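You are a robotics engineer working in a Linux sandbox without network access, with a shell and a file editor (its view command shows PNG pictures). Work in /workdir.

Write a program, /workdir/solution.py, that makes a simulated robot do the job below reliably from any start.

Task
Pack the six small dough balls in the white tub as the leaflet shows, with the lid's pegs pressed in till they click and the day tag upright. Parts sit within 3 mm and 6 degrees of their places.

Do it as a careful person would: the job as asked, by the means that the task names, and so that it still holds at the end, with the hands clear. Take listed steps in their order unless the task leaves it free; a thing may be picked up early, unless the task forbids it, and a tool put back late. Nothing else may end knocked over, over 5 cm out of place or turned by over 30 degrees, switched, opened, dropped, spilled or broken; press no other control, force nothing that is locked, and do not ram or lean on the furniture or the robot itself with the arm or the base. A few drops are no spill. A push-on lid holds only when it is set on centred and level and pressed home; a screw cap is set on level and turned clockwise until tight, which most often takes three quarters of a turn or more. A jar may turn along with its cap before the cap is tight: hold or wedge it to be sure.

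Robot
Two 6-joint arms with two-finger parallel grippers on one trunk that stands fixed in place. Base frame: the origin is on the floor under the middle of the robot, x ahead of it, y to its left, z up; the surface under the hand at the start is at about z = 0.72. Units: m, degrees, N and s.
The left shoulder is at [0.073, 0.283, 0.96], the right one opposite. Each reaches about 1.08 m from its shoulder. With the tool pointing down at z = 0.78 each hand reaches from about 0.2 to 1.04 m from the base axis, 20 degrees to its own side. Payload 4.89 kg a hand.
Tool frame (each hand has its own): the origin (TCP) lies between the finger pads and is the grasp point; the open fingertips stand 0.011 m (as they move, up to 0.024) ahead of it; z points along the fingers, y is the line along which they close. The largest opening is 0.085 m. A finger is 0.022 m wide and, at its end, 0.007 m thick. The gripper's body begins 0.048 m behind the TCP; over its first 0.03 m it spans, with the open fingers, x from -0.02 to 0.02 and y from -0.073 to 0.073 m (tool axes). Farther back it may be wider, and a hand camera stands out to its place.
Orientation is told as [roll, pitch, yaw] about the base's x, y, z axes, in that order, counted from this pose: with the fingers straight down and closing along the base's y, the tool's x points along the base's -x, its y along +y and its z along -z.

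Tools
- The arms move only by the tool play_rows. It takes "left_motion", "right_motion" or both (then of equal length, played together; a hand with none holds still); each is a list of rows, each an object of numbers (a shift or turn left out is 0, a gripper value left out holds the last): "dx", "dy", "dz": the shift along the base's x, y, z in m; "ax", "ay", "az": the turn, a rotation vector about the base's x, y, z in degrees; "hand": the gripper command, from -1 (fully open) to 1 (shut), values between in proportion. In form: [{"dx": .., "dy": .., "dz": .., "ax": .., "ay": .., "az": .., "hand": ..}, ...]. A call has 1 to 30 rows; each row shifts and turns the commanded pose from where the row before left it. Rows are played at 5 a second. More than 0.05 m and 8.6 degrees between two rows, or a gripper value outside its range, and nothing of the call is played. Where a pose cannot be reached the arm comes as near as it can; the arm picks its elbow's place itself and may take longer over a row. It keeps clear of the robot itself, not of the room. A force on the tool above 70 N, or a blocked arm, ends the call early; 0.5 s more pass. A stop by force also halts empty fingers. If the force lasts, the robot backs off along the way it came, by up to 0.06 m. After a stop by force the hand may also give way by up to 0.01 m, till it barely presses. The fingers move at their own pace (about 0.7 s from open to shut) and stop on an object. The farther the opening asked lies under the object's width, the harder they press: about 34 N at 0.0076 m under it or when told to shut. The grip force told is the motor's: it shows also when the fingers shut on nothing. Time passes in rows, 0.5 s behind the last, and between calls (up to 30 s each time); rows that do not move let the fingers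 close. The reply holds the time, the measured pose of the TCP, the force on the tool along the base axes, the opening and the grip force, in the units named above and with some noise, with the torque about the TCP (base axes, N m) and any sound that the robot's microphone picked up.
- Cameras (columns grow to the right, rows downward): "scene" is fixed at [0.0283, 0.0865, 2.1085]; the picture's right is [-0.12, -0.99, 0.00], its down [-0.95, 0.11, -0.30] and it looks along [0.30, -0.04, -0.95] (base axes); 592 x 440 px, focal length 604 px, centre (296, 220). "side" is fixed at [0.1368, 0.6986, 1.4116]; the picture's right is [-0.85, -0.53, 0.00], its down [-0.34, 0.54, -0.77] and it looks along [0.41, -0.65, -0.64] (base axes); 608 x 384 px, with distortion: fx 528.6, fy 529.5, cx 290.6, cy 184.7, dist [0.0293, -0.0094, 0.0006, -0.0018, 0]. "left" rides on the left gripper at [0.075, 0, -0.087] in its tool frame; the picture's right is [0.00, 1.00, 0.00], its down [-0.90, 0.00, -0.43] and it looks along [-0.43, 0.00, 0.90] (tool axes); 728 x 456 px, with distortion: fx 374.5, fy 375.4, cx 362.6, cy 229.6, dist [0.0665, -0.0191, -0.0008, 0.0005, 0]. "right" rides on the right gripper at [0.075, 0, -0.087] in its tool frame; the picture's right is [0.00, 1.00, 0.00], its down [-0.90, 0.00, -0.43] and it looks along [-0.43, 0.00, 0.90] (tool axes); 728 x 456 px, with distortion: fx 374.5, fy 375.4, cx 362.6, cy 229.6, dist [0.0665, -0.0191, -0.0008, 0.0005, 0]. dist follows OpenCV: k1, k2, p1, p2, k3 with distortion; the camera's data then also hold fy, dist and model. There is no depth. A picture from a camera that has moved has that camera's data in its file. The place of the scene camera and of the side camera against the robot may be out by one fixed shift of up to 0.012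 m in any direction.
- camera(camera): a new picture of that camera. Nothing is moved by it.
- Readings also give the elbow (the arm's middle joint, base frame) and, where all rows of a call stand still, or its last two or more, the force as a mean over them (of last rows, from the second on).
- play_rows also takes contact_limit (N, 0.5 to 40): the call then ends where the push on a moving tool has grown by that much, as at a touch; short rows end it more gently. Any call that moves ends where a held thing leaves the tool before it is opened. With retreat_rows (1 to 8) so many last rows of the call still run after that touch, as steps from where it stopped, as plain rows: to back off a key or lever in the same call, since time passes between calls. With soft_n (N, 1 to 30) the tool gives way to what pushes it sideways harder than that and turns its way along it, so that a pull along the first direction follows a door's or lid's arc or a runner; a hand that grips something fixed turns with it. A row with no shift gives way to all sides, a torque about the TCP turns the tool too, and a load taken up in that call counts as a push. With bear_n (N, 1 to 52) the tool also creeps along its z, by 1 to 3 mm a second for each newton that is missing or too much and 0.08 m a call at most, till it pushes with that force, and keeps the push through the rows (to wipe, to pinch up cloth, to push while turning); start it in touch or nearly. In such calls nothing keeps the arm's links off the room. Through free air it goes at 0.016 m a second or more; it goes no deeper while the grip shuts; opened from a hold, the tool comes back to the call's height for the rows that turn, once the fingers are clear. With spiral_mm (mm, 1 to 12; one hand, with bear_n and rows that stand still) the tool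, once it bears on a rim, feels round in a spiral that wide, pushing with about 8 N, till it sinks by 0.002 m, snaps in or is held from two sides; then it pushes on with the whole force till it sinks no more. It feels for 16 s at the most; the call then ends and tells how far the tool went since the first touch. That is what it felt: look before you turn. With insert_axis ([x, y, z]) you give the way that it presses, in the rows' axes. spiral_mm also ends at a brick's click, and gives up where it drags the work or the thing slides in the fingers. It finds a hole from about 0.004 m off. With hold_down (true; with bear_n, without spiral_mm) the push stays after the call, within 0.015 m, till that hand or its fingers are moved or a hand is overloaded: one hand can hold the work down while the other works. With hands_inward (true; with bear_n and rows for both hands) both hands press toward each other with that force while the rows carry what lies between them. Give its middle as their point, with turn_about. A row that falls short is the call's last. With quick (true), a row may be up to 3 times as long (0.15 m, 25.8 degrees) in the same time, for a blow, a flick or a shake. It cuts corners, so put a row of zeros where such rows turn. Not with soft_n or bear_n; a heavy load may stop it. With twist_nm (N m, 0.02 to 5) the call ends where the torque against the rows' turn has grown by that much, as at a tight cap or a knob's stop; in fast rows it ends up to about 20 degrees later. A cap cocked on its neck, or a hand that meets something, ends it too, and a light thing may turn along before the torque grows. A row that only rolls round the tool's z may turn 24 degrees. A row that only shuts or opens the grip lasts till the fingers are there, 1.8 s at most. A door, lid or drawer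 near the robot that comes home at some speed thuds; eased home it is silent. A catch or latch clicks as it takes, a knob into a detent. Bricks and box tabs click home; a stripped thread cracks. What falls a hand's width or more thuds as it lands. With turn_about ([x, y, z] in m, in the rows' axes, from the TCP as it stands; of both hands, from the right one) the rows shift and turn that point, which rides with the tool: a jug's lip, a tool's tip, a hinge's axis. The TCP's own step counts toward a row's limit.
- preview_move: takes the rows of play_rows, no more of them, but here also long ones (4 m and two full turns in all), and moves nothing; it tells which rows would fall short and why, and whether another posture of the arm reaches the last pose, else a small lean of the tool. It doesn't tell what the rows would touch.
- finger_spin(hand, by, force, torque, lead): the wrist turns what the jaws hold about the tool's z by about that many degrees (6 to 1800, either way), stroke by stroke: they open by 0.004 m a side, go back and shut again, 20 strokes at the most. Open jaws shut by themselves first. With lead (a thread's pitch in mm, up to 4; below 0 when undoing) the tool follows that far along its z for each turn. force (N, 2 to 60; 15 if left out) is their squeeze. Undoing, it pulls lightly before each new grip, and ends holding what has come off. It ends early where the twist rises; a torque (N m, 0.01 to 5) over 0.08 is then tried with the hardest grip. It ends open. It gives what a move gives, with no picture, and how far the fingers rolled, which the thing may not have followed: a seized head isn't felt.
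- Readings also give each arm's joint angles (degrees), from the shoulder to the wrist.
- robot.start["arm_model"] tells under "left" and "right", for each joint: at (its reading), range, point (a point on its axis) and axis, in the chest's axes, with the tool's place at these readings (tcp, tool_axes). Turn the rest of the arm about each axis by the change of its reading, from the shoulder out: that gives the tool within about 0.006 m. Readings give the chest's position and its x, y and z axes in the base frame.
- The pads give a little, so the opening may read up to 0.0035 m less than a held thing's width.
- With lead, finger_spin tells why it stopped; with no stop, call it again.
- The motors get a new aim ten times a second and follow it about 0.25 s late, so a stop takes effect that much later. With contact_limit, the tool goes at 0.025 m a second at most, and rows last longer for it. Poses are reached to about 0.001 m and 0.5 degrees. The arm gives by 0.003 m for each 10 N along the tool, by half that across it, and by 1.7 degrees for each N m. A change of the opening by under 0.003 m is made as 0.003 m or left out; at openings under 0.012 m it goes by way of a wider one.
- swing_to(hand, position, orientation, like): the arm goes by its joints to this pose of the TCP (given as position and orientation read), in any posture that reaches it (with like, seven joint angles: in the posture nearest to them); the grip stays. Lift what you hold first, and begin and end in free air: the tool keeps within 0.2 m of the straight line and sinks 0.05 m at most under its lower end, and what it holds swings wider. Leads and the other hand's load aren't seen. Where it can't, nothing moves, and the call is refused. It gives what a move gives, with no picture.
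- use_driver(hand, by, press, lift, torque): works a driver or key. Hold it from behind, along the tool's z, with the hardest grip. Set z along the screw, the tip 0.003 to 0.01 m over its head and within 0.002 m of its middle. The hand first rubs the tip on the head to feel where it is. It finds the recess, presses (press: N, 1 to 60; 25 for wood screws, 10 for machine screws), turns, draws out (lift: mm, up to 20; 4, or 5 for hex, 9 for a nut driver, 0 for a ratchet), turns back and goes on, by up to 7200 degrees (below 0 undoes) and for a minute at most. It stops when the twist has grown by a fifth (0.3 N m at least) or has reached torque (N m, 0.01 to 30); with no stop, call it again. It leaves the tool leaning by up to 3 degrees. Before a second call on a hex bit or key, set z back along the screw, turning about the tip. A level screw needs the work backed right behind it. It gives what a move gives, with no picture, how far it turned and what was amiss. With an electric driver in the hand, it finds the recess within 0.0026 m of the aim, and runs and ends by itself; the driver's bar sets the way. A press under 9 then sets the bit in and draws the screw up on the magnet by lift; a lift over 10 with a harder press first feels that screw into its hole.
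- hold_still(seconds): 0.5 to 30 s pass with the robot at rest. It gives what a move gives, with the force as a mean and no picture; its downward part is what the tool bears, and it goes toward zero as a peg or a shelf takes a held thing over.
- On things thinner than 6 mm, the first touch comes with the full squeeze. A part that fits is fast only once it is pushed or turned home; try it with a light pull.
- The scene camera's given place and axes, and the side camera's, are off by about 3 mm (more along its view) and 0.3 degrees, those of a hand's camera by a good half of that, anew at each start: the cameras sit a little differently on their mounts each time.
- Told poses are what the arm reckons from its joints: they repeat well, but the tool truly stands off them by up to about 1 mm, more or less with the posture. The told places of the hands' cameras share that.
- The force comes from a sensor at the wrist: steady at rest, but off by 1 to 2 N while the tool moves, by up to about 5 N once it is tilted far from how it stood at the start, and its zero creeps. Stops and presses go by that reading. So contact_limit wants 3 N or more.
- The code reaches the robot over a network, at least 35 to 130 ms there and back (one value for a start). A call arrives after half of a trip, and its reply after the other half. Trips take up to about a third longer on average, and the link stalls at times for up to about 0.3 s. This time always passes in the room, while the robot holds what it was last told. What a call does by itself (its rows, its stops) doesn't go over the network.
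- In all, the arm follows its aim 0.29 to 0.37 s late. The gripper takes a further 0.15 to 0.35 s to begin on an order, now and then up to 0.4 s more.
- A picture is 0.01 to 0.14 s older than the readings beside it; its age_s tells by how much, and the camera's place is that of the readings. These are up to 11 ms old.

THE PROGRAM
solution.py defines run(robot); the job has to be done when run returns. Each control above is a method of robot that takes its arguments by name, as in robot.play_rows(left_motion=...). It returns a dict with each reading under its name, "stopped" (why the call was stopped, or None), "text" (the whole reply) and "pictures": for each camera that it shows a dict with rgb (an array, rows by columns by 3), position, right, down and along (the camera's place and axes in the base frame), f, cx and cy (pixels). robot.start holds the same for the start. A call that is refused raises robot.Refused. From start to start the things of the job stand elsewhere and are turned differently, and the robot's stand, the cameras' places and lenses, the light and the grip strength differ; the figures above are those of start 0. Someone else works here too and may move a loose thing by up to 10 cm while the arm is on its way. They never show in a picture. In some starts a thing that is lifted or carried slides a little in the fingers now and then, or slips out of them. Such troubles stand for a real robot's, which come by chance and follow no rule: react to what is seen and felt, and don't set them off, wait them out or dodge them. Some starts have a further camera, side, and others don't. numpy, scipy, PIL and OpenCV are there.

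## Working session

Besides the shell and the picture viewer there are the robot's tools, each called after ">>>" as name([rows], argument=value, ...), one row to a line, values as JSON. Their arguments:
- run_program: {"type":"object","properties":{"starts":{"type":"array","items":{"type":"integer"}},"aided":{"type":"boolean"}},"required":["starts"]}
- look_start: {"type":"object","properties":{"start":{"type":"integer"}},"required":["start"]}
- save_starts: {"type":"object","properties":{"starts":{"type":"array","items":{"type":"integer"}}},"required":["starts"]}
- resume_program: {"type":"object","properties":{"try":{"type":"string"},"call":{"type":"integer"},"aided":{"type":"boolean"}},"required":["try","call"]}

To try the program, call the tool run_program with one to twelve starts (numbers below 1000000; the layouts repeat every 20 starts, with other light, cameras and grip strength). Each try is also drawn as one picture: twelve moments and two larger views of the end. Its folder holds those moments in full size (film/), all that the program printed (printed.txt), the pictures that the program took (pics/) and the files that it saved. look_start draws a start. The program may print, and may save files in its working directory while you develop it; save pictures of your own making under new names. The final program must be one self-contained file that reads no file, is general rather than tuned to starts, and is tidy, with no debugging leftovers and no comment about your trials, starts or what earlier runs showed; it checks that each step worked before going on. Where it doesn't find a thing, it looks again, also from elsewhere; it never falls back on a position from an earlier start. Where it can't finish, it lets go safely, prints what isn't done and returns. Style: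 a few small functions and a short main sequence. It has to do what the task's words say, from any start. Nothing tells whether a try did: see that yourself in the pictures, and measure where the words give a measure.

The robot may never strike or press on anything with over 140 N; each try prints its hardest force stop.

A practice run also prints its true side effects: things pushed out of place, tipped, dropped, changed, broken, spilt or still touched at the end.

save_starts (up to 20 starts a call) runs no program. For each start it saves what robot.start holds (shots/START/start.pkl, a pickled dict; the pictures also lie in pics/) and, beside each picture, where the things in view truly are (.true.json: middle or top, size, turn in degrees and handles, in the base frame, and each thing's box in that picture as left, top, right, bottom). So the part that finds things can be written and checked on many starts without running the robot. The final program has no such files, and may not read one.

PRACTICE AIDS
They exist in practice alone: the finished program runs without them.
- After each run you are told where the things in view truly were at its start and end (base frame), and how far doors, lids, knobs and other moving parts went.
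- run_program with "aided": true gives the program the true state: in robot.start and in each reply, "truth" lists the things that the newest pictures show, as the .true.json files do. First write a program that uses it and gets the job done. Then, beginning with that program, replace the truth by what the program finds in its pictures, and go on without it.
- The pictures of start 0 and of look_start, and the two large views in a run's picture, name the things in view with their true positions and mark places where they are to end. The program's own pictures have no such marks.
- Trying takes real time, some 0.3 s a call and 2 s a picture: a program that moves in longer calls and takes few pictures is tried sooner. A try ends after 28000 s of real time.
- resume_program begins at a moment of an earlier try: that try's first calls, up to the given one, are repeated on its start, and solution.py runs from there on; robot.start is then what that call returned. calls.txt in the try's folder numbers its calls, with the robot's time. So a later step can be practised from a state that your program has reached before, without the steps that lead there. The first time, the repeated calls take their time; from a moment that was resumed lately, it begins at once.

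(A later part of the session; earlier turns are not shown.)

```bash
cd /workdir && sed -n 420,830p src/4_job.py
```

```text
        ways += [(part.grips[0], pose(*middle(BALL, T), yaw, lean) @ pose(0, 0, -17, -45))
                 for yaw in range(0, 360, 15) for lean in (0, 7, 15)]
    return ((grip, P, grip.risk + 3 * tilt_of(inv(T) @ P)) for grip, P in ways
            if tilt_of(P @ grip.hand) < 50 and clearance(heights, P @ grip.hand, grip.wide, grip.width) > -0.8)


def is_final(part, grip):
    """Whether the part can be put in its place with this grip."""
    return any(grip is final for final in part.grips)


def with_margin(heights):
    return cv2.dilate(heights, np.ones((9, 9), np.uint8))


def plan(job, part, T, place):
    """Choose an arm and a grip, if any will do: the grip, the part's pose as it counts it, and the hand's later yaw."""
    heights = job.heights(part.shape, T)
    roomy, ways = with_margin(heights), list(ways_to_take(job, part, T, heights))
    for arm in job.arms_for(T) if ways else ():
        job.use(arm)
        options = []
        for grip, P, risk in ways:
            hand = P @ grip.hand
            strain, seat = seat_for(job, part, place, grip, heights) if is_final(part, grip) else (100, None)
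            strain += arm.strain(hand) + risk + job.doubt(hand) + 30 * (clearance(roomy, hand, grip.wide, grip.width) < -0.8)
            if strain < 500:
                options.append((strain, grip, P, seat))
        log("  options", arm.side, len(options), *[f"{o[0]:.0f}{six(o[1].hand, 0)}" for o in sorted(options, key=lambda o: o[0])[:2]])  #D
        for _, grip, P, seat in sorted(options, key=lambda option: option[0])[:40]:
            then = [job.tub @ seat @ grip.hand] if is_final(part, grip) else [
                hand for _, hand, _ in handovers(job, part, inv(grip.hand), grip, arm)[:1]]
            if then and arm.reaches([P @ grip.hand @ pose(z=50), P @ grip.hand, *then]):
                return grip, P, yaw_of(then[0])
    return None


def plan_drag(job, part, T):
    """The shortest level shift after which there is room for a grip, and the hand pose on the part that makes it."""
    heights, points = job.heights(part.shape, T), put(T, scatter(part.shape, 200))
    roomy, size = with_margin(heights), bounds(part.shape)[1]
    along = T[:3, size.argmax()] * (1, 1, 0)
    heading = np.degrees(np.arctan2(along[1], along[0]))
    hands = [pose(*middle(part.shape, T) + share * size.max() * along, 0, lean) @ pose(0, 0, fingertip(0), heading + turn)
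             for lean in (0, 30) for share in (0, 0.15, -0.15, 0.3, -0.3) for turn in (90, -90, 0, 180)]
    for arm in job.arms_for(T):
        job.use(arm)
        usable = [hand for hand in hands if clearance(heights, hand, 0) > 0 and arm.strain(hand) < 60 and arm.reaches([hand])]
        for distance, turn in itertools.product((15, 30, 45, 60, 80, 110), range(0, 360, 30)) if usable else ():
            path = np.linspace(0, distance * pose(yaw=heading + turn)[:3, 0], distance // 3)
            blocked, shift = above(heights, points + path[:, None]) < -3, pose(*path[-1])
            if (blocked.any(0) & ~blocked[0]).sum() > 4 or not any(
                    arm.strain(P @ grip.hand) < 60 for grip, P, _ in ways_to_take(job, part, shift @ T, roomy)):
                continue
            for hand in sorted(usable, key=job.doubt):
                if all(clearance(heights, pose(*by) @ hand, 0) > 0 for by in path) and arm.reaches([hand, shift @ hand]):
                    return shift, hand
    return None


# ---------------------------------------------------------------- handling

def clear_of_all(job, hand):
    """The working hand's pose, raised or lowered so that its load passes over the tub."""
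    shape, place = job.cover
    lowest = put(hand @ job.arm.load.held, np.vstack(job.arm.load.part.shape.solids))[:, 2].min()
    return raised(hand, put(job.tub @ place, np.vstack(shape.solids))[:, 2].max() + 20 - lowest)


def release(arm):
    """Let the load go, and draw the hand back."""
    opening, arm.load = arm.load.grip.loose, None
    arm.grip(opening)
    arm.go(arm.pose @ pose(z=45), step=10)


def lift(job, tare):
    """Raise the load clear of the tub. If something heavier comes up with it, put it back."""
    arm, start = job.arm, job.arm.pose
    arm.go(raised(start, 20), step=8)
    log("    weight", round(arm.weight() - tare, 1), arm.load.part.shape.name)  #D
    if arm.weight() - tare > arm.load.part.weight + 2.2:
        job.avoid(raised(start, 3), arm.load.grip.wide)
        arm.move(raised(start, -5), step=3, contact_limit=10)
        release(arm)
        raise Failed("it is stuck")
    arm.go(clear_of_all(job, arm.pose), step=15)


def last_look(job, part, T, grip):
    """Go just above the part, and measure its pose once more."""
    arm, shape = job.arm, as_seen(part, T)
    arm.travel(T @ grip.hand @ pose(z=50))
    arm.grip(85)
    view = arm.look()
    job.prepare([view], shape, T)
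    rec("last", [view], shape, T, grip.hand)  #D
    seen = fit([view], shape, T, (Y, YAW) if bounds(shape)[1][0] > 100 else (X, Y), 9, grip.hand)
    log("  last look", six(inv(T @ grip.hand) @ seen @ grip.hand), round(score([view], shape, seen), 2), round(filled(view, shape, seen), 2), truth(shape, seen))  #D
    if filled(view, shape, seen) < 0.5:
        raise Failed("it is not where it was")
    return seen


def pick(job, part, T, grip):
    """Take up the part that the working hand is just above."""
    arm, hand = job.arm, T @ grip.hand
    arm.grip(grip.wide)
    tare = arm.weight()
    end = hand @ pose(z=-0.7 - grip.deeper)
    arm.feel([hand @ pose(z=22), end], min(part.touch, 5))
    if arm.distance_to(end) > grip.deeper + 3.5:
        job.avoid(arm.pose, grip.wide)
        raise Failed("something is in the fingers' way")
    arm.close_on(grip.tight)
    log("  gripped", arm.opening, round(arm.gap, 1), arm.reading("grip_force"), arm.reading("force")); grasped(arm)  #D
    offset = numbers(inv(hand) @ arm.pose)
    arm.load = Load(part, grip, inv(grip.hand @ pose(offset[X], 0, offset[Z])), T)
    arm.check_hold()
    del job.missed[-1:]
    practice_drop(job)  #D
    lift(job, tare)


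def measure_load(job, side_view, doubt):
    """Measure the load's pose in the working hand afresh, and take it if it is off by more than the doubt."""
    arm, (part, _, held, _) = job.arm, job.arm.load
    views = [arm.look(at_load=True), side_view]
    hand, shape, pads = views[0].hand, part.shape, inv(held) @ pose(z=-15)
    job.prepare(views[:1], shape)
    side = put(inv(hand), side_view.T[:3, 3])[1]
    side_view.hide([solid for solid in gripper(arm.gap) if solid[:, 1].mean() * side > 0], hand, margin=3)
    rec("slide", views, shape, hand, held)  #D
    guesses = [moved(hand @ held, (Z, PITCH), by, pads) for by in itertools.product((0, -10), (0, -12, 12))]
    value, seen = ranked(views[1:], shape, [fit(views[1:], shape, T, (X, Z, PITCH), 12, pads) for T in guesses])[0]
    seen = fit(views, shape, seen, (X, Z, PITCH), 2.5, pads)
    log("  in hand", round(difference(shape, seen, hand @ held), 1), (inv(hand) @ np.r_[middle(shape, seen) - middle(shape, hand @ held), 0])[:3].round(1), numbers(inv(hand) @ seen @ inv(held))[4].round(1), round(value, 2), inhand(arm, shape, held))  #D
    if value > 0.4 and difference(shape, seen, hand @ held) > doubt:
        arm.load = arm.load._replace(held=inv(hand) @ seen)


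def side_views(job, *heights):
    """Show the load to the other hand's camera, which looks at it level from these heights over its middle."""
    arm, other, views = job.arm, job.other, []
    arm.travel(pose(*job.tub[:2, 3], TABLE + 180, 0, numbers(arm.load.grip.hand)[PITCH]))
    point = middle(arm.load.part.shape, arm.pose @ arm.load.held)
    poses = [pose(*point, -90 * other.sign) @ pose(-150, 0, 31 + height, 0, -65) for height in heights]
    if other.reaches(poses):
        other.grip(85)
        for T in poses:
            other.travel(T)
            views.append(other.look())
        other.go(other.home)
    arm.check_hold()
    return views


def is_upside_down(job):
    """Whether the ball in the hand has its dome down."""
    views = side_views(job, 12, -17, -46)
    centre = middle(BALL, job.arm.pose @ job.arm.load.held)
    log("  SAG", [round(sag(view, centre), 2) for view in views], inhand(job.arm, BALL, job.arm.load.held)); rec("sag", views, centre)  #D
    return min((sag(view, centre) for view in views), default=0) > 0.4


def hand_over(job):
    """Pass the load to the other hand, which takes it so that it can put it in its place."""
    giver, taker = job.arm, job.other
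    part, old, held, origin = giver.load
    for T, hand, grip in handovers(job, part, held, old, giver)[:8]:
        if giver.reaches([hand]):
            giver.travel(hand)
            if taker.reaches([T @ grip.hand @ pose(z=70), T @ grip.hand]):
                break
    else:
        raise Failed("the hands can't meet")
    taker.travel(T @ grip.hand @ pose(z=70))
    taker.grip(85)
    measure_load(job, taker.look(), 0)
    T = giver.pose @ giver.load.held @ inv(hand @ held) @ T
    taker.grip(grip.wide + 4)
    taker.feel([T @ grip.hand @ pose(z=25), T @ grip.hand], 5)
    if taker.distance_to(T @ grip.hand) > 3.5:
        raise Failed("the other hand can't get at it")
    taker.close_on(grip.tight)
    if not taker.holds():
        raise Failed("the other hand has missed it")
    taker.load = Load(part, grip, inv(grip.hand), pose(*middle(part.shape, origin)[:2], TABLE, yaw_of(T)))
    release(giver)
    giver.go(giver.pose @ pose(z=20))
    job.use(taker)


def put_in(job, place):
    """Carry the load to its place, lower it in and let go. Tells whether it clicked."""
    arm, (part, grip, _, _) = job.arm, job.arm.load
    _, seat = seat_for(job, part, place, grip, job.heights())
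    for attempt in range(3):
        arm.go(clear_of_all(job, job.tub @ seat @ part.way[0] @ inv(arm.load.held)))
        if attempt or part is not TUB_LID and score([arm.look()], job.cover[0], job.tub @ job.cover[1]) < 0.3:
            check_tub(job, yaw_of(arm.pose))
        home, *way = [job.tub @ seat @ T @ inv(arm.load.held) for T in (pose(), *part.way)]
        arm.go(clear_of_all(job, way[0]))
        tare = arm.weight()
        arm.feel(way, part.touch)
        clicked = (arm.pose - home)[2, 3] > 2 and arm.press(part.push)
        log("    depth", (arm.pose - home)[:3, 3].round(1), clicked)  #D
        if clicked or -3.3 < (arm.pose - home)[2, 3] < part.caught:
            release(arm)
            job.laid.append(place)
            return clicked
        lift(job, tare)
        for view in side_views(job, 23):
            measure_load(job, view, 2)
    raise Failed("it doesn't go in")


def coax(job, T, place):
    """Nudge a ball to the middle of its cell, with a light pinch along each diagonal. Returns the last of them."""
    arm = job.arm
    check_tub(job, 0)
    hands = [job.tub @ place @ pose(yaw=yaw) for yaw in (45, 135)]
    for off, hand in sorted(((abs(put(inv(H), middle(BALL, T))[1]), H) for H in hands), key=lambda c: -c[0]):
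        height, pinch = (np.interp(off, (0, 3, 6, 12), by) for by in ((36, 42, 46, 50), (46, 44, 41, 36)))
        arm.grip(53)
        arm.go(raised(hand, 80))
        arm.feel([raised(hand, 70), raised(hand, height)], 3)
        arm.grip(pinch)
        log("    coax", round(off, 1), arm.reading("grip_force"), arm.reading("force"))  #D
        arm.grip(53)
        arm.go(raised(hand, 80), step=10)
    return hand


def tamp(job, part, T):
    """Push a part that stands in its hole home with the shut fingers."""
    arm, top = job.arm, pose(*T[:3, 3]) @ pose(z=bounds(part.shape)[1][2] + fingertip(0))
    arm.grip(0)
    arm.travel(raised(top, 40))
    arm.feel([raised(top, 10), raised(top, -5)], part.touch)
    arm.play([{}] * 12, bear_n=part.push[-1])
    log("  tamped", (arm.pose - top)[:3, 3].round(1))  #D
    arm.go(raised(top, 40))


def drag(job, shift, hand):
    """Press the shut fingers on a fallen part and draw it along."""
    arm = job.arm
    job.missed.append(hand)
    arm.grip(0)
    arm.travel(raised(hand, 60))
    arm.feel([raised(hand, 25), raised(hand, -2)], 4)
    arm.move(shift @ arm.pose, step=5, bear_n=5)
    log("  dragged", six(shift), six(arm.pose), arm.reading("force"))  #D
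    arm.go(raised(arm.pose, 60), step=15)
    return shift


def let_go(job):
    """Set down what a hand still holds where it was taken from, and draw the hands back."""
    for arm in sorted(job.arms, key=lambda arm: bool(arm.load)):
        if arm.load and arm.holds():
            job.use(arm)
            down = arm.load.origin @ inv(arm.load.held)
            arm.move(*route(arm.pose, raised(down, 30)))
            for aside in (0, 1.2, -1.2, 2.4, -2.4, 0):  # a holder's slot has to be felt for
                arm.move(raised(down, 22) @ pose(y=aside), step=8)
                arm.move(down @ pose(y=aside), step=1.8, contact_limit=4)
                if arm.distance_to(down) < 5:
                    break
            job.loose.append((arm.load.part, arm.load.origin))
        arm.load = None
        if apart(arm.pose, arm.home) > 10:
            arm.grip(min(max(arm.opening, arm.gap + 8), 85))
            arm.move(arm.pose @ pose(z=50), step=15)


def sits(part, T, place):
    """Whether a part's pose is that of its place. All but the balls are held sideways once they are down."""
    shift = middle(part.shape, T - place) @ place[:3, :3]
    off = norm(shift * ((1, 1, 0.4) if part is DOUGH_BALL else (0.3, 0.7, 1.1)))
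    turn = min(norm(turn_of(inv(place @ twin) @ T)) for twin in twins(part.shape))
    log("  SITS?", (put(inv(place), middle(part.shape, T)) - bounds(part.shape)[0]).round(1), round(turn if part.shape.period else tilt_of(T), 1)) if off < 20 else None  #D
    return off < 2.6 and (turn if part.shape.period else tilt_of(T)) < 6


def take(job, part, grip, T, yaw):
    """Take the part so that it can be put in its place, which is measured by the arm that will do so."""
    if is_final(part, grip) and not hides_tub(part, T):
        check_tub(job, yaw)
    job.missed.append(T @ grip.hand)
    pick(job, part, last_look(job, part, T, grip), grip)
    if not is_final(part, grip):
        hand_over(job)
        check_tub(job, 0)


def set_aside(job, upside_down=False):
    """Set the held ball down where the first one lay, so as to take it anew. Returns its pose as then seen."""
    job.arm.load = job.arm.load._replace(origin=pose(*middle(BALL, job.first_seen[BALL.name]) - (0, 0, 17)))
    let_go(job)
    T = inspect(job, *job.loose.pop())
    return T @ pose(0, 0, 32, 0, 180) if upside_down and T is not None else T


def hides_tub(part, T):
    return part is TUB_LID and middle(LID, T)[2] > TABLE + 20


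def check_unclicked(job, part, place):
    """The pose of a part that was put in without a click. A peg is first given another push."""
    if part.push:  # that may have shifted the tub
        check_tub(job, 0)
    T = inspect(job, part, job.tub @ place)
    if part is LOCKING_PEG and T is not None and apart(T, job.tub @ place) < 3 and tilt_of(T) < 15:
        tamp(job, part, T)
        return inspect(job, part, job.tub @ place)
    return T


def bring(job, part, T, place):
    """Move a part from its pose T to a place, or else to where it is easier to take. Returns its pose as then seen."""
    off = middle(part.shape, T - job.tub @ place)
    if part is DOUGH_BALL and norm(off[:2]) < 35 and off[2] < 17:
        diagonal = coax(job, T, place)
        if norm(off[:2]) > 2:
            return inspect(job, part, job.tub @ place)
        pick(job, part, diagonal @ pose(yaw=-45), round_ball(0, wide=53))
        return set_aside(job)
    if choice := plan(job, part, T, place):
        grip, P, yaw = choice
        take(job, part, grip, P, yaw)
        if part is DOUGH_BALL and job.ball_fell and is_final(part, grip):
            if (askew := tilt_of(inv(T) @ P) > 10) or is_upside_down(job):
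                return set_aside(job, upside_down=not askew)
        return job.tub @ place if put_in(job, place) else check_unclicked(job, part, place)
    if (tilt_of(T) > 20 or part is DOUGH_BALL) and (choice := plan_drag(job, part, T)):
        return inspect(job, part, drag(job, *choice) @ T)
    log("NOROOM", six(T, 0))  #D
    job.loose.append((part, T))
    return find(job, part)


def look_again(job, part):
    """After a mishap: empty the hands, and see afresh where the tub (unless the lid hides it) and the part are."""
    spot = job.arm.pose[:2, 3]
    job.ball_fell |= part is DOUGH_BALL
    let_go(job)
    if part is TUB_LID:
        track_tub(job, look_over(job, job.tub[:2, 3]), search=True)
    else:
        find_tub(job, job.tub[:2, 3])
    survey(job, part, spot)
    return find(job, part)


def do_step(job):
    """Bring the next part to its place, and see that it sits there."""
    part = job.todo[0][0]
    T = find(job, part)
    first = job.first_seen.setdefault(part.shape.name, T)
    for _ in range(ROUNDS):
        free = [number for number, (p, _) in enumerate(job.todo) if p is part]
        number = min(free, key=lambda n: min(norm(middle(part.shape, job.tub @ job.todo[n][1] - T)[:2]), 35))
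        place = job.todo[number][1]
        tumbled = part is DOUGH_BALL and not any(place is laid for laid in job.laid)  # it may be upside down
        if sits(part, T, job.tub @ place) and not tumbled:
            job.seated.append(job.todo.pop(number))
            job.missed.clear()
            if part is TUB_LID:
                job.cover = as_seen(part), place
            return
        try:
            if (T := bring(job, part, T, inv(job.tub) @ first if hides_tub(part, T) else place)) is None:
                raise Failed("it is not where it should be")
        except Failed as trouble:
            print(f"{part.shape.name}: {trouble}; looking again")
            log("FAILED", trouble, six(job.arm.pose, 0), job.arm.reply["clock"], since(job.arm))  #D
            T = look_again(job, part)
    raise Failed(f"the {part.shape.name} doesn't get to its place")


def recheck_balls(job):
    """A ball that fell may have pushed others aside: have them all seen to once more."""
    balls = [step for step in job.seated if step[0] is DOUGH_BALL]
    job.seated = [step for step in job.seated if step[0] is not DOUGH_BALL]
    job.todo[:0] = balls
    job.loose[:0] = [(part, job.tub @ place) for part, place in balls]
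    for _ in balls:
        do_step(job)


def run(robot):
    job = Job(robot)
    try:
        find_tub(job)
        for arm in (job.other, job.arm):
            calibrate_camera(job, arm)
        while job.todo:
            if job.ball_fell and job.todo[0][0] is TUB_LID:
                recheck_balls(job)
            log("STEP", job.todo[0][0].shape.name, job.arm.reply["clock"]); keep(job)  #D
            do_step(job)
        print("The tub is packed.")
    except (Failed, robot.Refused) as trouble:
        print(f"Stopped: {trouble}. Not in place:", ", ".join(part.shape.name for part, _ in job.todo))
        let_go(job)
    for arm in job.arms:
        arm.park()
```

```bash
cd /workdir && cat src/1_shapes.py src/3_arm.py src/5_debug.py
```

```text
"""Pack the dough tub as its leaflet shows: dividers, balls, lid, pegs, day tag.

Lengths are in mm and angles in degrees; a pose is a 4 x 4 matrix in the base frame.
A hand's frame has its origin at the TCP, the fingers along -z, closing along y, and
the camera on its -x side. A part's frame has its origin under its middle, x along it.
"""
import contextlib
import functools
import itertools
from collections import namedtuple

import cv2
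import numpy as np
from scipy.ndimage import map_coordinates
from scipy.optimize import least_squares
from scipy.spatial import KDTree
from scipy.spatial.transform import Rotation

TABLE = 720.0
WORK_AREA = 510  # things farther from the tub belong to other jobs
ROUNDS = 14  # how often a part is seen to before giving up
X, Y, Z, YAW, PITCH, ROLL = range(6)
inv = np.linalg.inv
norm = np.linalg.norm


class Failed(Exception):
    """A step could not be done."""


# ---------------------------------------------------------------- geometry

def pose(x=0, y=0, z=0, yaw=0, pitch=0, roll=0):
    T = np.eye(4)
    T[:3, :3] = Rotation.from_euler("xyz", [roll, pitch, yaw], degrees=True).as_matrix()
    T[:3, 3] = x, y, z
    return T


def numbers(T):
    """x, y, z, yaw, pitch and roll of a pose."""
    return np.r_[T[:3, 3], Rotation.from_matrix(T[:3, :3]).as_euler("xyz", degrees=True)[::-1]]


def turn_of(T):
    return Rotation.from_matrix(T[:3, :3]).as_rotvec(degrees=True)


def yaw_of(T):
    return np.degrees(np.arctan2(T[1, 0], T[0, 0]))


def tilt_of(T):
    return np.degrees(np.arccos(np.clip(T[2, 2], -1, 1)))


def put(T, points):
    return points @ T[:3, :3].T + T[:3, 3]


def raised(T, by):
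    return pose(z=by) @ T


def apart(A, B):
    """Level distance between two poses."""
    return norm(A[:2, 3] - B[:2, 3])


def wrap(angle, period=360):
    return (angle + period / 2) % period - period / 2


def above(heights, points):
    """How far points are above a map of heights, which has a cell a mm, for x from 0 and y from -900."""
    x, y = np.moveaxis(np.clip(points[..., :2].round() + (0, 900), 0, np.array(heights.shape) - 1).astype(int), -1, 0)
    return points[..., 2] - heights[x, y]


def in_sight(heights, eye, points):
    """Which points are not hidden from the eye by anything on a map of heights."""
    rays = eye - points
    rays = points[:, None] + np.arange(1.5, 56, 1.5)[:, None] * (rays / rays[:, 2:])[:, None]
    return (above(heights, rays) > 0).all(1)


def box(x, y, z, bevel=0):
    """Corner points of a box; each side is a (from, to) pair or a half width."""
    sides = [s if isinstance(s, tuple) else (-s, s) for s in (x, y, z)]
    corners = np.array(list(itertools.product(*[(a + bevel, b - bevel) for a, b in sides])), float)
    ways = np.array([w for w in itertools.product((-1, 0, 1), repeat=3) if any(w)])
    return np.unique((corners[:, None] + bevel * ways / norm(ways, axis=1)[:, None]).reshape(-1, 3), axis=0)


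def rings(*radius_height, x=0):
    """Points of a body that is round about an upright axis."""
    a = np.linspace(0, 2 * np.pi, 36, endpoint=False)
    return np.vstack([np.c_[x + r * np.cos(a), r * np.sin(a), np.full(36, z)] for r, z in radius_height])


# ---------------------------------------------------------------- the parts

# weights: the mix of red, green and blue in which the part stands out from what is round it.
# hue: its middle and spread. pale: whether glare takes the colour away.
Colour = namedtuple("Colour", "weights hue saturation pale")
WHITE = Colour((1 / 3, 1 / 3, 1 / 3), (0, 180), (0, 70), True)
CREAM = Colour((1, 0, -0.3), (23, 12), (30, 175), True)
BLUE = Colour((-1, 0, 1), (108, 14), (95, 255), False)
RED = Colour((1, -1, 0), (164, 25), (85, 255), False)
YELLOW = Colour((0, 1, -1), (26, 7), (120, 255), False)

# solids and holes: convex sets of points. period: the turn after which it looks the same.
# marks: points (notches, print) that lack its colour and so tell which way is up.
# sunk: the height up to which a socket hides it.
Shape = namedtuple("Shape", "name colour solids holes period marks sunk", defaults=((), 180, None, -1))
POCKET_Y, HOLE_X = -88.3, 124
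POCKET = box(23.4, (POCKET_Y - 5.6, POCKET_Y + 5.6), (25, 25))
TUB = Shape("tub", WHITE, [box(111, 76, (52, 52)), box(136, 16, (52, 52)), POCKET],
            [rings((4.5, 52), x=x) for x in (-HOLE_X, HOLE_X)], 360)
LONG = Shape("long divider", BLUE, [box(x, 2, z, 0.5) for x, z in [
    (106.5, (0, 17)), (33.2, (0, 34)), ((38.8, 106.5), (0, 34)), ((-106.5, -38.8), (0, 34))]],
    marks=np.array([(x, 0, z) for x in (-36, 36) for z in range(22, 33, 2)]))
SHORT = Shape("short divider", BLUE, [box(x, 2, z, 0.5) for x, z in [
    (71.5, (17, 34)), ((2.6, 71.5), (0, 34)), ((-71.5, -2.6), (0, 34))]],
    marks=np.array([(0, 0, z) for z in range(2, 13, 2)]))
BALL = Shape("dough ball", CREAM, [rings((10, 0), (19, 3.3), (22, 6), (24.3, 9.3), (25.6, 12.7), (26, 16), (25.6, 19.5),
                                         (24.3, 23), (22, 26), (17, 30), (10, 32.8), (0, 34))],
             period=0, marks=np.empty((0, 3)))
LID = Shape("lid", BLUE, [box(111, 76, (7, 11), 1), box(136, 16, (7, 11)), box(35, 8, (11, 32), 1),
                          box(106, 71, (0, 7), 1)])
PEG = Shape("peg", RED, [rings((8.8, 17.3), (8.8, 30.5), (7.8, 31.5)), rings((2.5, 0), (3.9, 1.5), (3.9, 17.3))], period=0)
TAG = Shape("day tag", YELLOW, [box(20, 2, (0, 46), 0.7)],
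            marks=np.array([(x, 0, z) for x in range(-15, 16, 2) for z in range(28, 37, 2)]))


def bounds(shape):
    """The middle and the size of the box round a part."""
    points = np.vstack(shape.solids)
    return (points.min(0) + points.max(0)) / 2, np.ptp(points, axis=0)


def middle(shape, T):
    return put(T, bounds(shape)[0])


def scatter(shape, count):
    """So many points in each solid of a part."""
    random = np.random.default_rng(0)
    corners = [solid[random.integers(len(solid), size=(2, count))] for solid in shape.solids]
    return np.vstack([a + (b - a) * random.random((count, 1)) for a, b in corners])


def on_its_face(shape, T):
    """The pose, tipped about the part's middle onto the face that is nearest to being down."""
    up, centre, turn = T[2, :3], pose(*bounds(shape)[0]), pose()
    share = abs(up) if shape.period else np.r_[[norm(up[:2])] * 2, abs(up[2])]
    turn[:3, :3] = Rotation.align_vectors(up, up * (share == share.max()))[0].as_matrix()
    return T @ centre @ turn @ inv(centre)


def fingertip(gap):
    """How far the fingertips stand ahead of the TCP at an opening."""
    return 24.4 - 13.4 * (gap / 85) ** 3


def gripper(gap):
    """The fingers and their links as convex solids in the hand's frame."""
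    tip, h = -fingertip(gap), gap / 2
    solids = [box(11, (h, h + 7), (tip, tip + 38)), box(8, (h, h + 13), (tip + 6, tip + 38)),
              np.vstack([box(15, (h, h + 14), (tip + 39, tip + 39)),
                         box(12, (h + 32, h + 32), (tip + 44, tip + 44)), box(20, (6, 73), (60, 70))])]
    return solids + [s * (1, -1, 1) for s in solids]


@functools.cache
def gripper_points(gap):
    """Points along the edges of the fingers, the gripper's body and its camera."""
    solids = gripper(gap) + [box(40, 40, (80, 250)), box((-100, -40), 22, (75, 110))]
    return np.vstack([np.linspace(a, b, int(norm(a - b) / 3) + 2) for solid in solids
                      for a, b in itertools.combinations(solid, 2) if (a != b).sum() < 3 or len(solid) > 8])


# ---------------------------------------------------------------- moving

def rows_along(poses, step, turn):
    """Rows that lead straight from pose to pose."""
    path = poses[:1]
    for a, b in zip(map(numbers, poses), map(numbers, poses[1:])):
        count = int(max(norm(b[:3] - a[:3]) / step, abs(b[3:] - a[3:]).sum() / turn)) + 1
        path += [pose(*p) for p in np.linspace(a, b, count + 1)[1:]]
    return [dict(zip(("dx", "dy", "dz", "ax", "ay", "az"), np.r_[(Q - P)[:3, 3] / 1000, turn_of(Q @ inv(P))].tolist()))
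            for P, Q in zip(path, path[1:])]


def route(start, goal):
    """The corners of a way to the goal that leads over everything on the table."""
    level = max(TABLE + 130, min(start[2, 3], goal[2, 3]))
    return [raised(T, level - T[2, 3]) for T in (start, goal) if T[2, 3] < level - 1] + [goal]


# What a hand holds: the part, the grip, the part's pose in the hand, and where it can be set down again.
Load = namedtuple("Load", "part grip held origin")


class Arm:
    """One arm, its gripper and its camera. reply, the robot's latest, is shared with the other arm."""

    def __init__(self, robot, side, reply):
        self.robot, self.side, self.sign, self.reply = robot, side, 1 if side == "left" else -1, reply
        self.home = pose(430, 600 * self.sign, 1050)
        self.mount = inv(self.pose) @ camera_pose(robot.start["pictures"][side])
        self.posture = self.reading("joint angles").tolist()
        self.fix, self.gains = np.eye(4), 1
        self.opening, self.load = 85, None

    def reading(self, name):
        return np.array(self.reply[f"{self.side}_{name}"])

    @property
    def pose(self):
        return pose(*self.reading("position") * 1000, *self.reading("orientation")[::-1])

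    @property
    def gap(self):
        return float(self.reading("finger_gap")) * 1000

    def play(self, rows, **options):
        """Play rows. Tells whether they ran to their end."""
        self.reply.update(self.robot.play_rows(**{f"{self.side}_motion": rows}, **options))
        if self.reply["stopped"] or "heard" in self.reply["text"] or "out of reach" in self.reply["text"]: log("    !", self.side, str(self.reply["stopped"])[11:70], [l[:100] for l in self.reply["text"].split("\n") if "heard" in l or "reach" in l], six(self.pose), self.reading("force"), round(self.gap, 1))  #D
        travelled(self)  #D
        return not self.reply["stopped"] and "out of reach" not in self.reply["text"]

    def move(self, *goals, step=35, **options):
        """Go straight through these poses. Tells whether the hand arrived."""
        rows = rows_along([self.pose, *goals], step, 8) + [{}]
        return all(self.play(rows[i:i + 30], **options) for i in range(0, len(rows), 30))

    def go(self, *goals, step=35):
        arrived = self.move(*goals, step=step)
        self.check_hold()
        if not arrived:
            raise Failed(f"the {self.side} arm was stopped on its way")

    def travel(self, goal):
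        self.go(*route(self.pose, goal))

    def feel(self, way, touch):
        """Go through poses, the first in free air, till the force touch is felt."""
        self.go(way[0], step=12)
        self.move(*way, step=min(0.45 * touch, 3), contact_limit=touch)
        log("    felt", six(self.pose), (self.pose - way[-1])[:3, 3].round(1), self.reading("force"))  #D
        self.check_hold()

    def press(self, forces):
        """Feel round for a hole, and push straight down into it, harder each time. Tells whether it clicked."""
        for force in forces:
            self.play([{}] * 5, bear_n=force, spiral_mm=4, insert_axis=[0, 0, -1])
            if "snap" in self.reply["text"]:
                return True
        return False

    def weight(self):
        self.reply.update(self.robot.hold_still(seconds=0.5))
        return -self.reading("force")[2]

    def distance_to(self, T):
        return norm((self.pose - T)[:3, 3])

    def strain(self, T):
        """How awkward a hand pose is for this arm."""
        x, y = put(T, np.array([0, 0, 250]))[:2] - (73, 283 * self.sign)
        twist = abs(yaw_of(T) - np.degrees(np.arctan2(y, x)))
        cramp = np.interp(np.hypot(x, y), (0, 230, 270), (500, 8, 0))
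        droop = 500 * (tilt_of(T) > 75)  # behind a level hand, the forearm dips to the table
        return tilt_of(T) + 0.1 * twist + 3 * max(twist - 145, 0) + cramp + droop

    def reaches(self, poses):
        path = [self.pose]
        for goal in poses:
            path += route(path[-1], goal)
        text = self.robot.preview_move(**{f"{self.side}_motion": rows_along(path, 500, 90)})["text"]
        if "fall short" in text: log("    no reach", self.side, [six(p, 0) for p in poses], text[28:110])  #D
        return "fall short" not in text

    def park(self):
        if apart(self.pose, self.home) > 10:
            self.move(raised(self.pose, np.clip(self.home[2, 3] - self.pose[2, 3], 0, 120)))
            if not self.move(self.home):
                with contextlib.suppress(self.robot.Refused):
                    self.reply.update(self.robot.swing_to(hand=self.side, position=(self.home[:3, 3] / 1000).tolist(),
                                                          orientation=[0, 0, 0], like=self.posture))

    def grip(self, opening):
        if opening != self.opening:
            self.opening = opening
            rows = [{"hand": float(np.clip(1 - opening / 42.65, -1, 1))}, {}, {}]
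            if not self.play(rows):
                self.play(rows)

    def close_on(self, opening):
        """Close to an opening. On a soft thing, which isn't shut on, go on in small steps till it is felt."""
        self.grip(opening)
        while opening and self.opening > opening - 9:
            self.reply.update(self.robot.hold_still(seconds=1))
            if self.reading("grip_force") > 0.8:
                return
            self.grip(self.opening - 3)

    def holds(self):
        return self.gap > 2 and self.reading("grip_force") > 0.4

    def check_hold(self):
        if self.load and not (self.holds() and abs(self.gap - self.load.grip.width) < 3 + 0.25 * self.opening):
            raise Failed("it is not between the fingers")

    def look(self, at_load=False):
        """A picture, with the fingers and, unless it is looked at, their load left out."""
        reply = self.robot.camera(camera=self.side)
        view = View(reply["pictures"][self.side], self.fix, self.gains)
        note(view, reply, self)  #D
        view.hand = view.told @ inv(self.mount)
        view.hide(gripper(self.gap), view.hand, margin=7)
        if self.load and not at_load:
            view.hide(self.load.part.shape.solids, view.hand @ self.load.held, margin=8)
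        view.own = view.blind
        return view




import pickle, warnings, zlib, copy
warnings.simplefilter("ignore")
np.set_printoptions(suppress=True, precision=2, linewidth=200, legacy="1.25")
TRUTH = []
def log(*a):
    with open("log.txt", "a") as f: print(*a, file=f)
def six(T, n=1):
    v = numbers(T).round(n)
    return "[" + " ".join(f"{a:g}" for a in v + 0.0) + "]"
COUNT = [0]
def note(view, reply, arm):
    TRUTH[:] = reply.get("truth", [])
    COUNT[0] += 1
    view.meta = dict(n=COUNT[0], side=arm.side, gains=arm.gains, truth=list(TRUTH), gap=arm.gap)
def slim(a):
    if isinstance(a, View):
        d = {k: v for k, v in a.__dict__.items() if k not in ("rgb", "hsv", "images", "blind", "heights", "own")}
        d["own"] = zlib.compress(a.own.tobytes())
        d["blind"] = zlib.compress(a.blind.tobytes())
        d["heights"] = None if a.heights is None else zlib.compress(a.heights.tobytes(), 1)
        return ("view", d)
    if isinstance(a, Shape): return ("shape", a.name, a.sunk)
    if isinstance(a, list): return [slim(b) for b in a]
    return a
def rec(kind, *args):
    with open("rec.pkl", "ab") as f: pickle.dump((kind, slim(list(args))), f)
def nearest(shape, T):
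    c = middle(shape, T); key = {"tub": "dough tub"}.get(shape.name, shape.name)
    ts = [t for t in TRUTH if key in t["name"]]
    return (min(ts, key=lambda t: norm(np.array(t["centre"]) * 1000 - c)), c) if ts else (None, c)
def truth(shape, T):
    t, c = nearest(shape, T)
    return "" if t is None else f"| true-seen {(np.array(t['centre']) * 1000 - c).round(1)} tilt {t['tilt']}"
def inhand(arm, shape, held):
    t, c = nearest(shape, arm.pose @ held)
    return "" if t is None else f"| true in hand {((np.array(t['centre']) * 1000 - c) @ arm.pose[:3, :3]).round(1)} tilt {t['tilt']}"

class Primed:
    """A robot whose start holds readings and both hand pictures, also after a resume."""
    def __init__(self, robot):
        self.robot, self.start = robot, dict(robot.start)
        if not {"left", "right"} <= set(self.start.get("pictures") or ()):
            self.start = dict(robot.hold_still(seconds=0.5))
            self.start["pictures"] = {s: robot.camera(camera=s)["pictures"][s] for s in ("left", "right")}
            COUNT[0] += 2
    def __getattr__(self, name): return getattr(self.robot, name)

def grasped(arm): arm.trip = [arm.reply["clock"], 0.0, arm.pose]
def travelled(arm):
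    if getattr(arm, "trip", None):
        arm.trip[1] += arm.distance_to(arm.trip[2]); arm.trip[2] = arm.pose
def since(arm):
    return f"| since grasp {arm.reply['clock'] - arm.trip[0]:.1f} s {arm.trip[1]:.0f} mm" if getattr(arm, "trip", None) and arm.load else ""
PARTS = [LONG_DIVIDER, SHORT_DIVIDER, DOUGH_BALL, TUB_LID, LOCKING_PEG, DAY_TAG]
STOP = [-1]
def keep(job):
    if len(job.todo) <= STOP[0]: raise Failed("practice ends here")
    index = lambda items: [([p is part for p in PARTS].index(True), T) for part, T in items]
    state = dict(clock=job.arm.reply["clock"], tub=job.tub, cover=(job.cover[0].name, job.cover[1]), todo=index(job.todo), seated=index(job.seated),
                 loose=index(job.loose), fixtures=job.fixtures, cams=[(a.fix, a.gains) for a in job.arms], arm=job.arm.side, opening=[a.opening for a in job.arms])
    with open("states.pkl", "ab") as f: pickle.dump(state, f)
def restore(job, state):
    job.tub, job.cover, job.fixtures = state["tub"], ({"tub": TUB, "lid": as_seen(TUB_LID)}[state["cover"][0]], state["cover"][1]), state["fixtures"]
    job.todo, job.seated, job.loose = ([(PARTS[i], T) for i, T in state[k]] for k in ("todo", "seated", "loose"))
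    for a, (a.fix, a.gains), a.opening in zip(job.arms, state["cams"], state["opening"]): pass
    job.arm = job.arms[state["arm"] == "left"]
DROPS, DROPPED, DICE = {}, {}, []
def practice_drop(job):
    arm, name = job.arm, job.arm.load.part.shape.name
    if not DICE: DICE.append(np.random.default_rng(int(abs(job.tub[0, 3] * 1000)) + DROPS.get("seed", 0)))
    chance, most = DROPS.get(name, (0, 0))
    key = (name, len(job.todo))
    if DROPPED.get(key, 0) >= most or DICE[0].random() > chance: return
    DROPPED[key] = DROPPED.get(key, 0) + 1
    arm.drop_at = arm.reply["clock"] + DICE[0].uniform(*DROPS.get("when", (0.8, 8.5)))
_play = Arm.play
def play(self, rows, **options):
    at = getattr(self, "drop_at", None)
    if not self.load: self.drop_at = None
    elif at is not None and not options and (k := max(int((at - self.reply["clock"] - 0.3) * 5), 0)) < len(rows):
        rows, self.drop_at, self.opening = [dict(r) for r in rows[:k + 4]], None, min(self.gap + 8, 85)
        rows[k]["hand"] = float(1 - self.opening / 42.65)
        if len(rows[k]) == 1: rows[k]["dz"] = 0.0003
        _play(self, rows[:27] + [{}] * 3)
        log("PRACTICE DROP", self.load.part.shape.name, since(self))
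        return False
    return _play(self, rows, **options)
Arm.play = play
```

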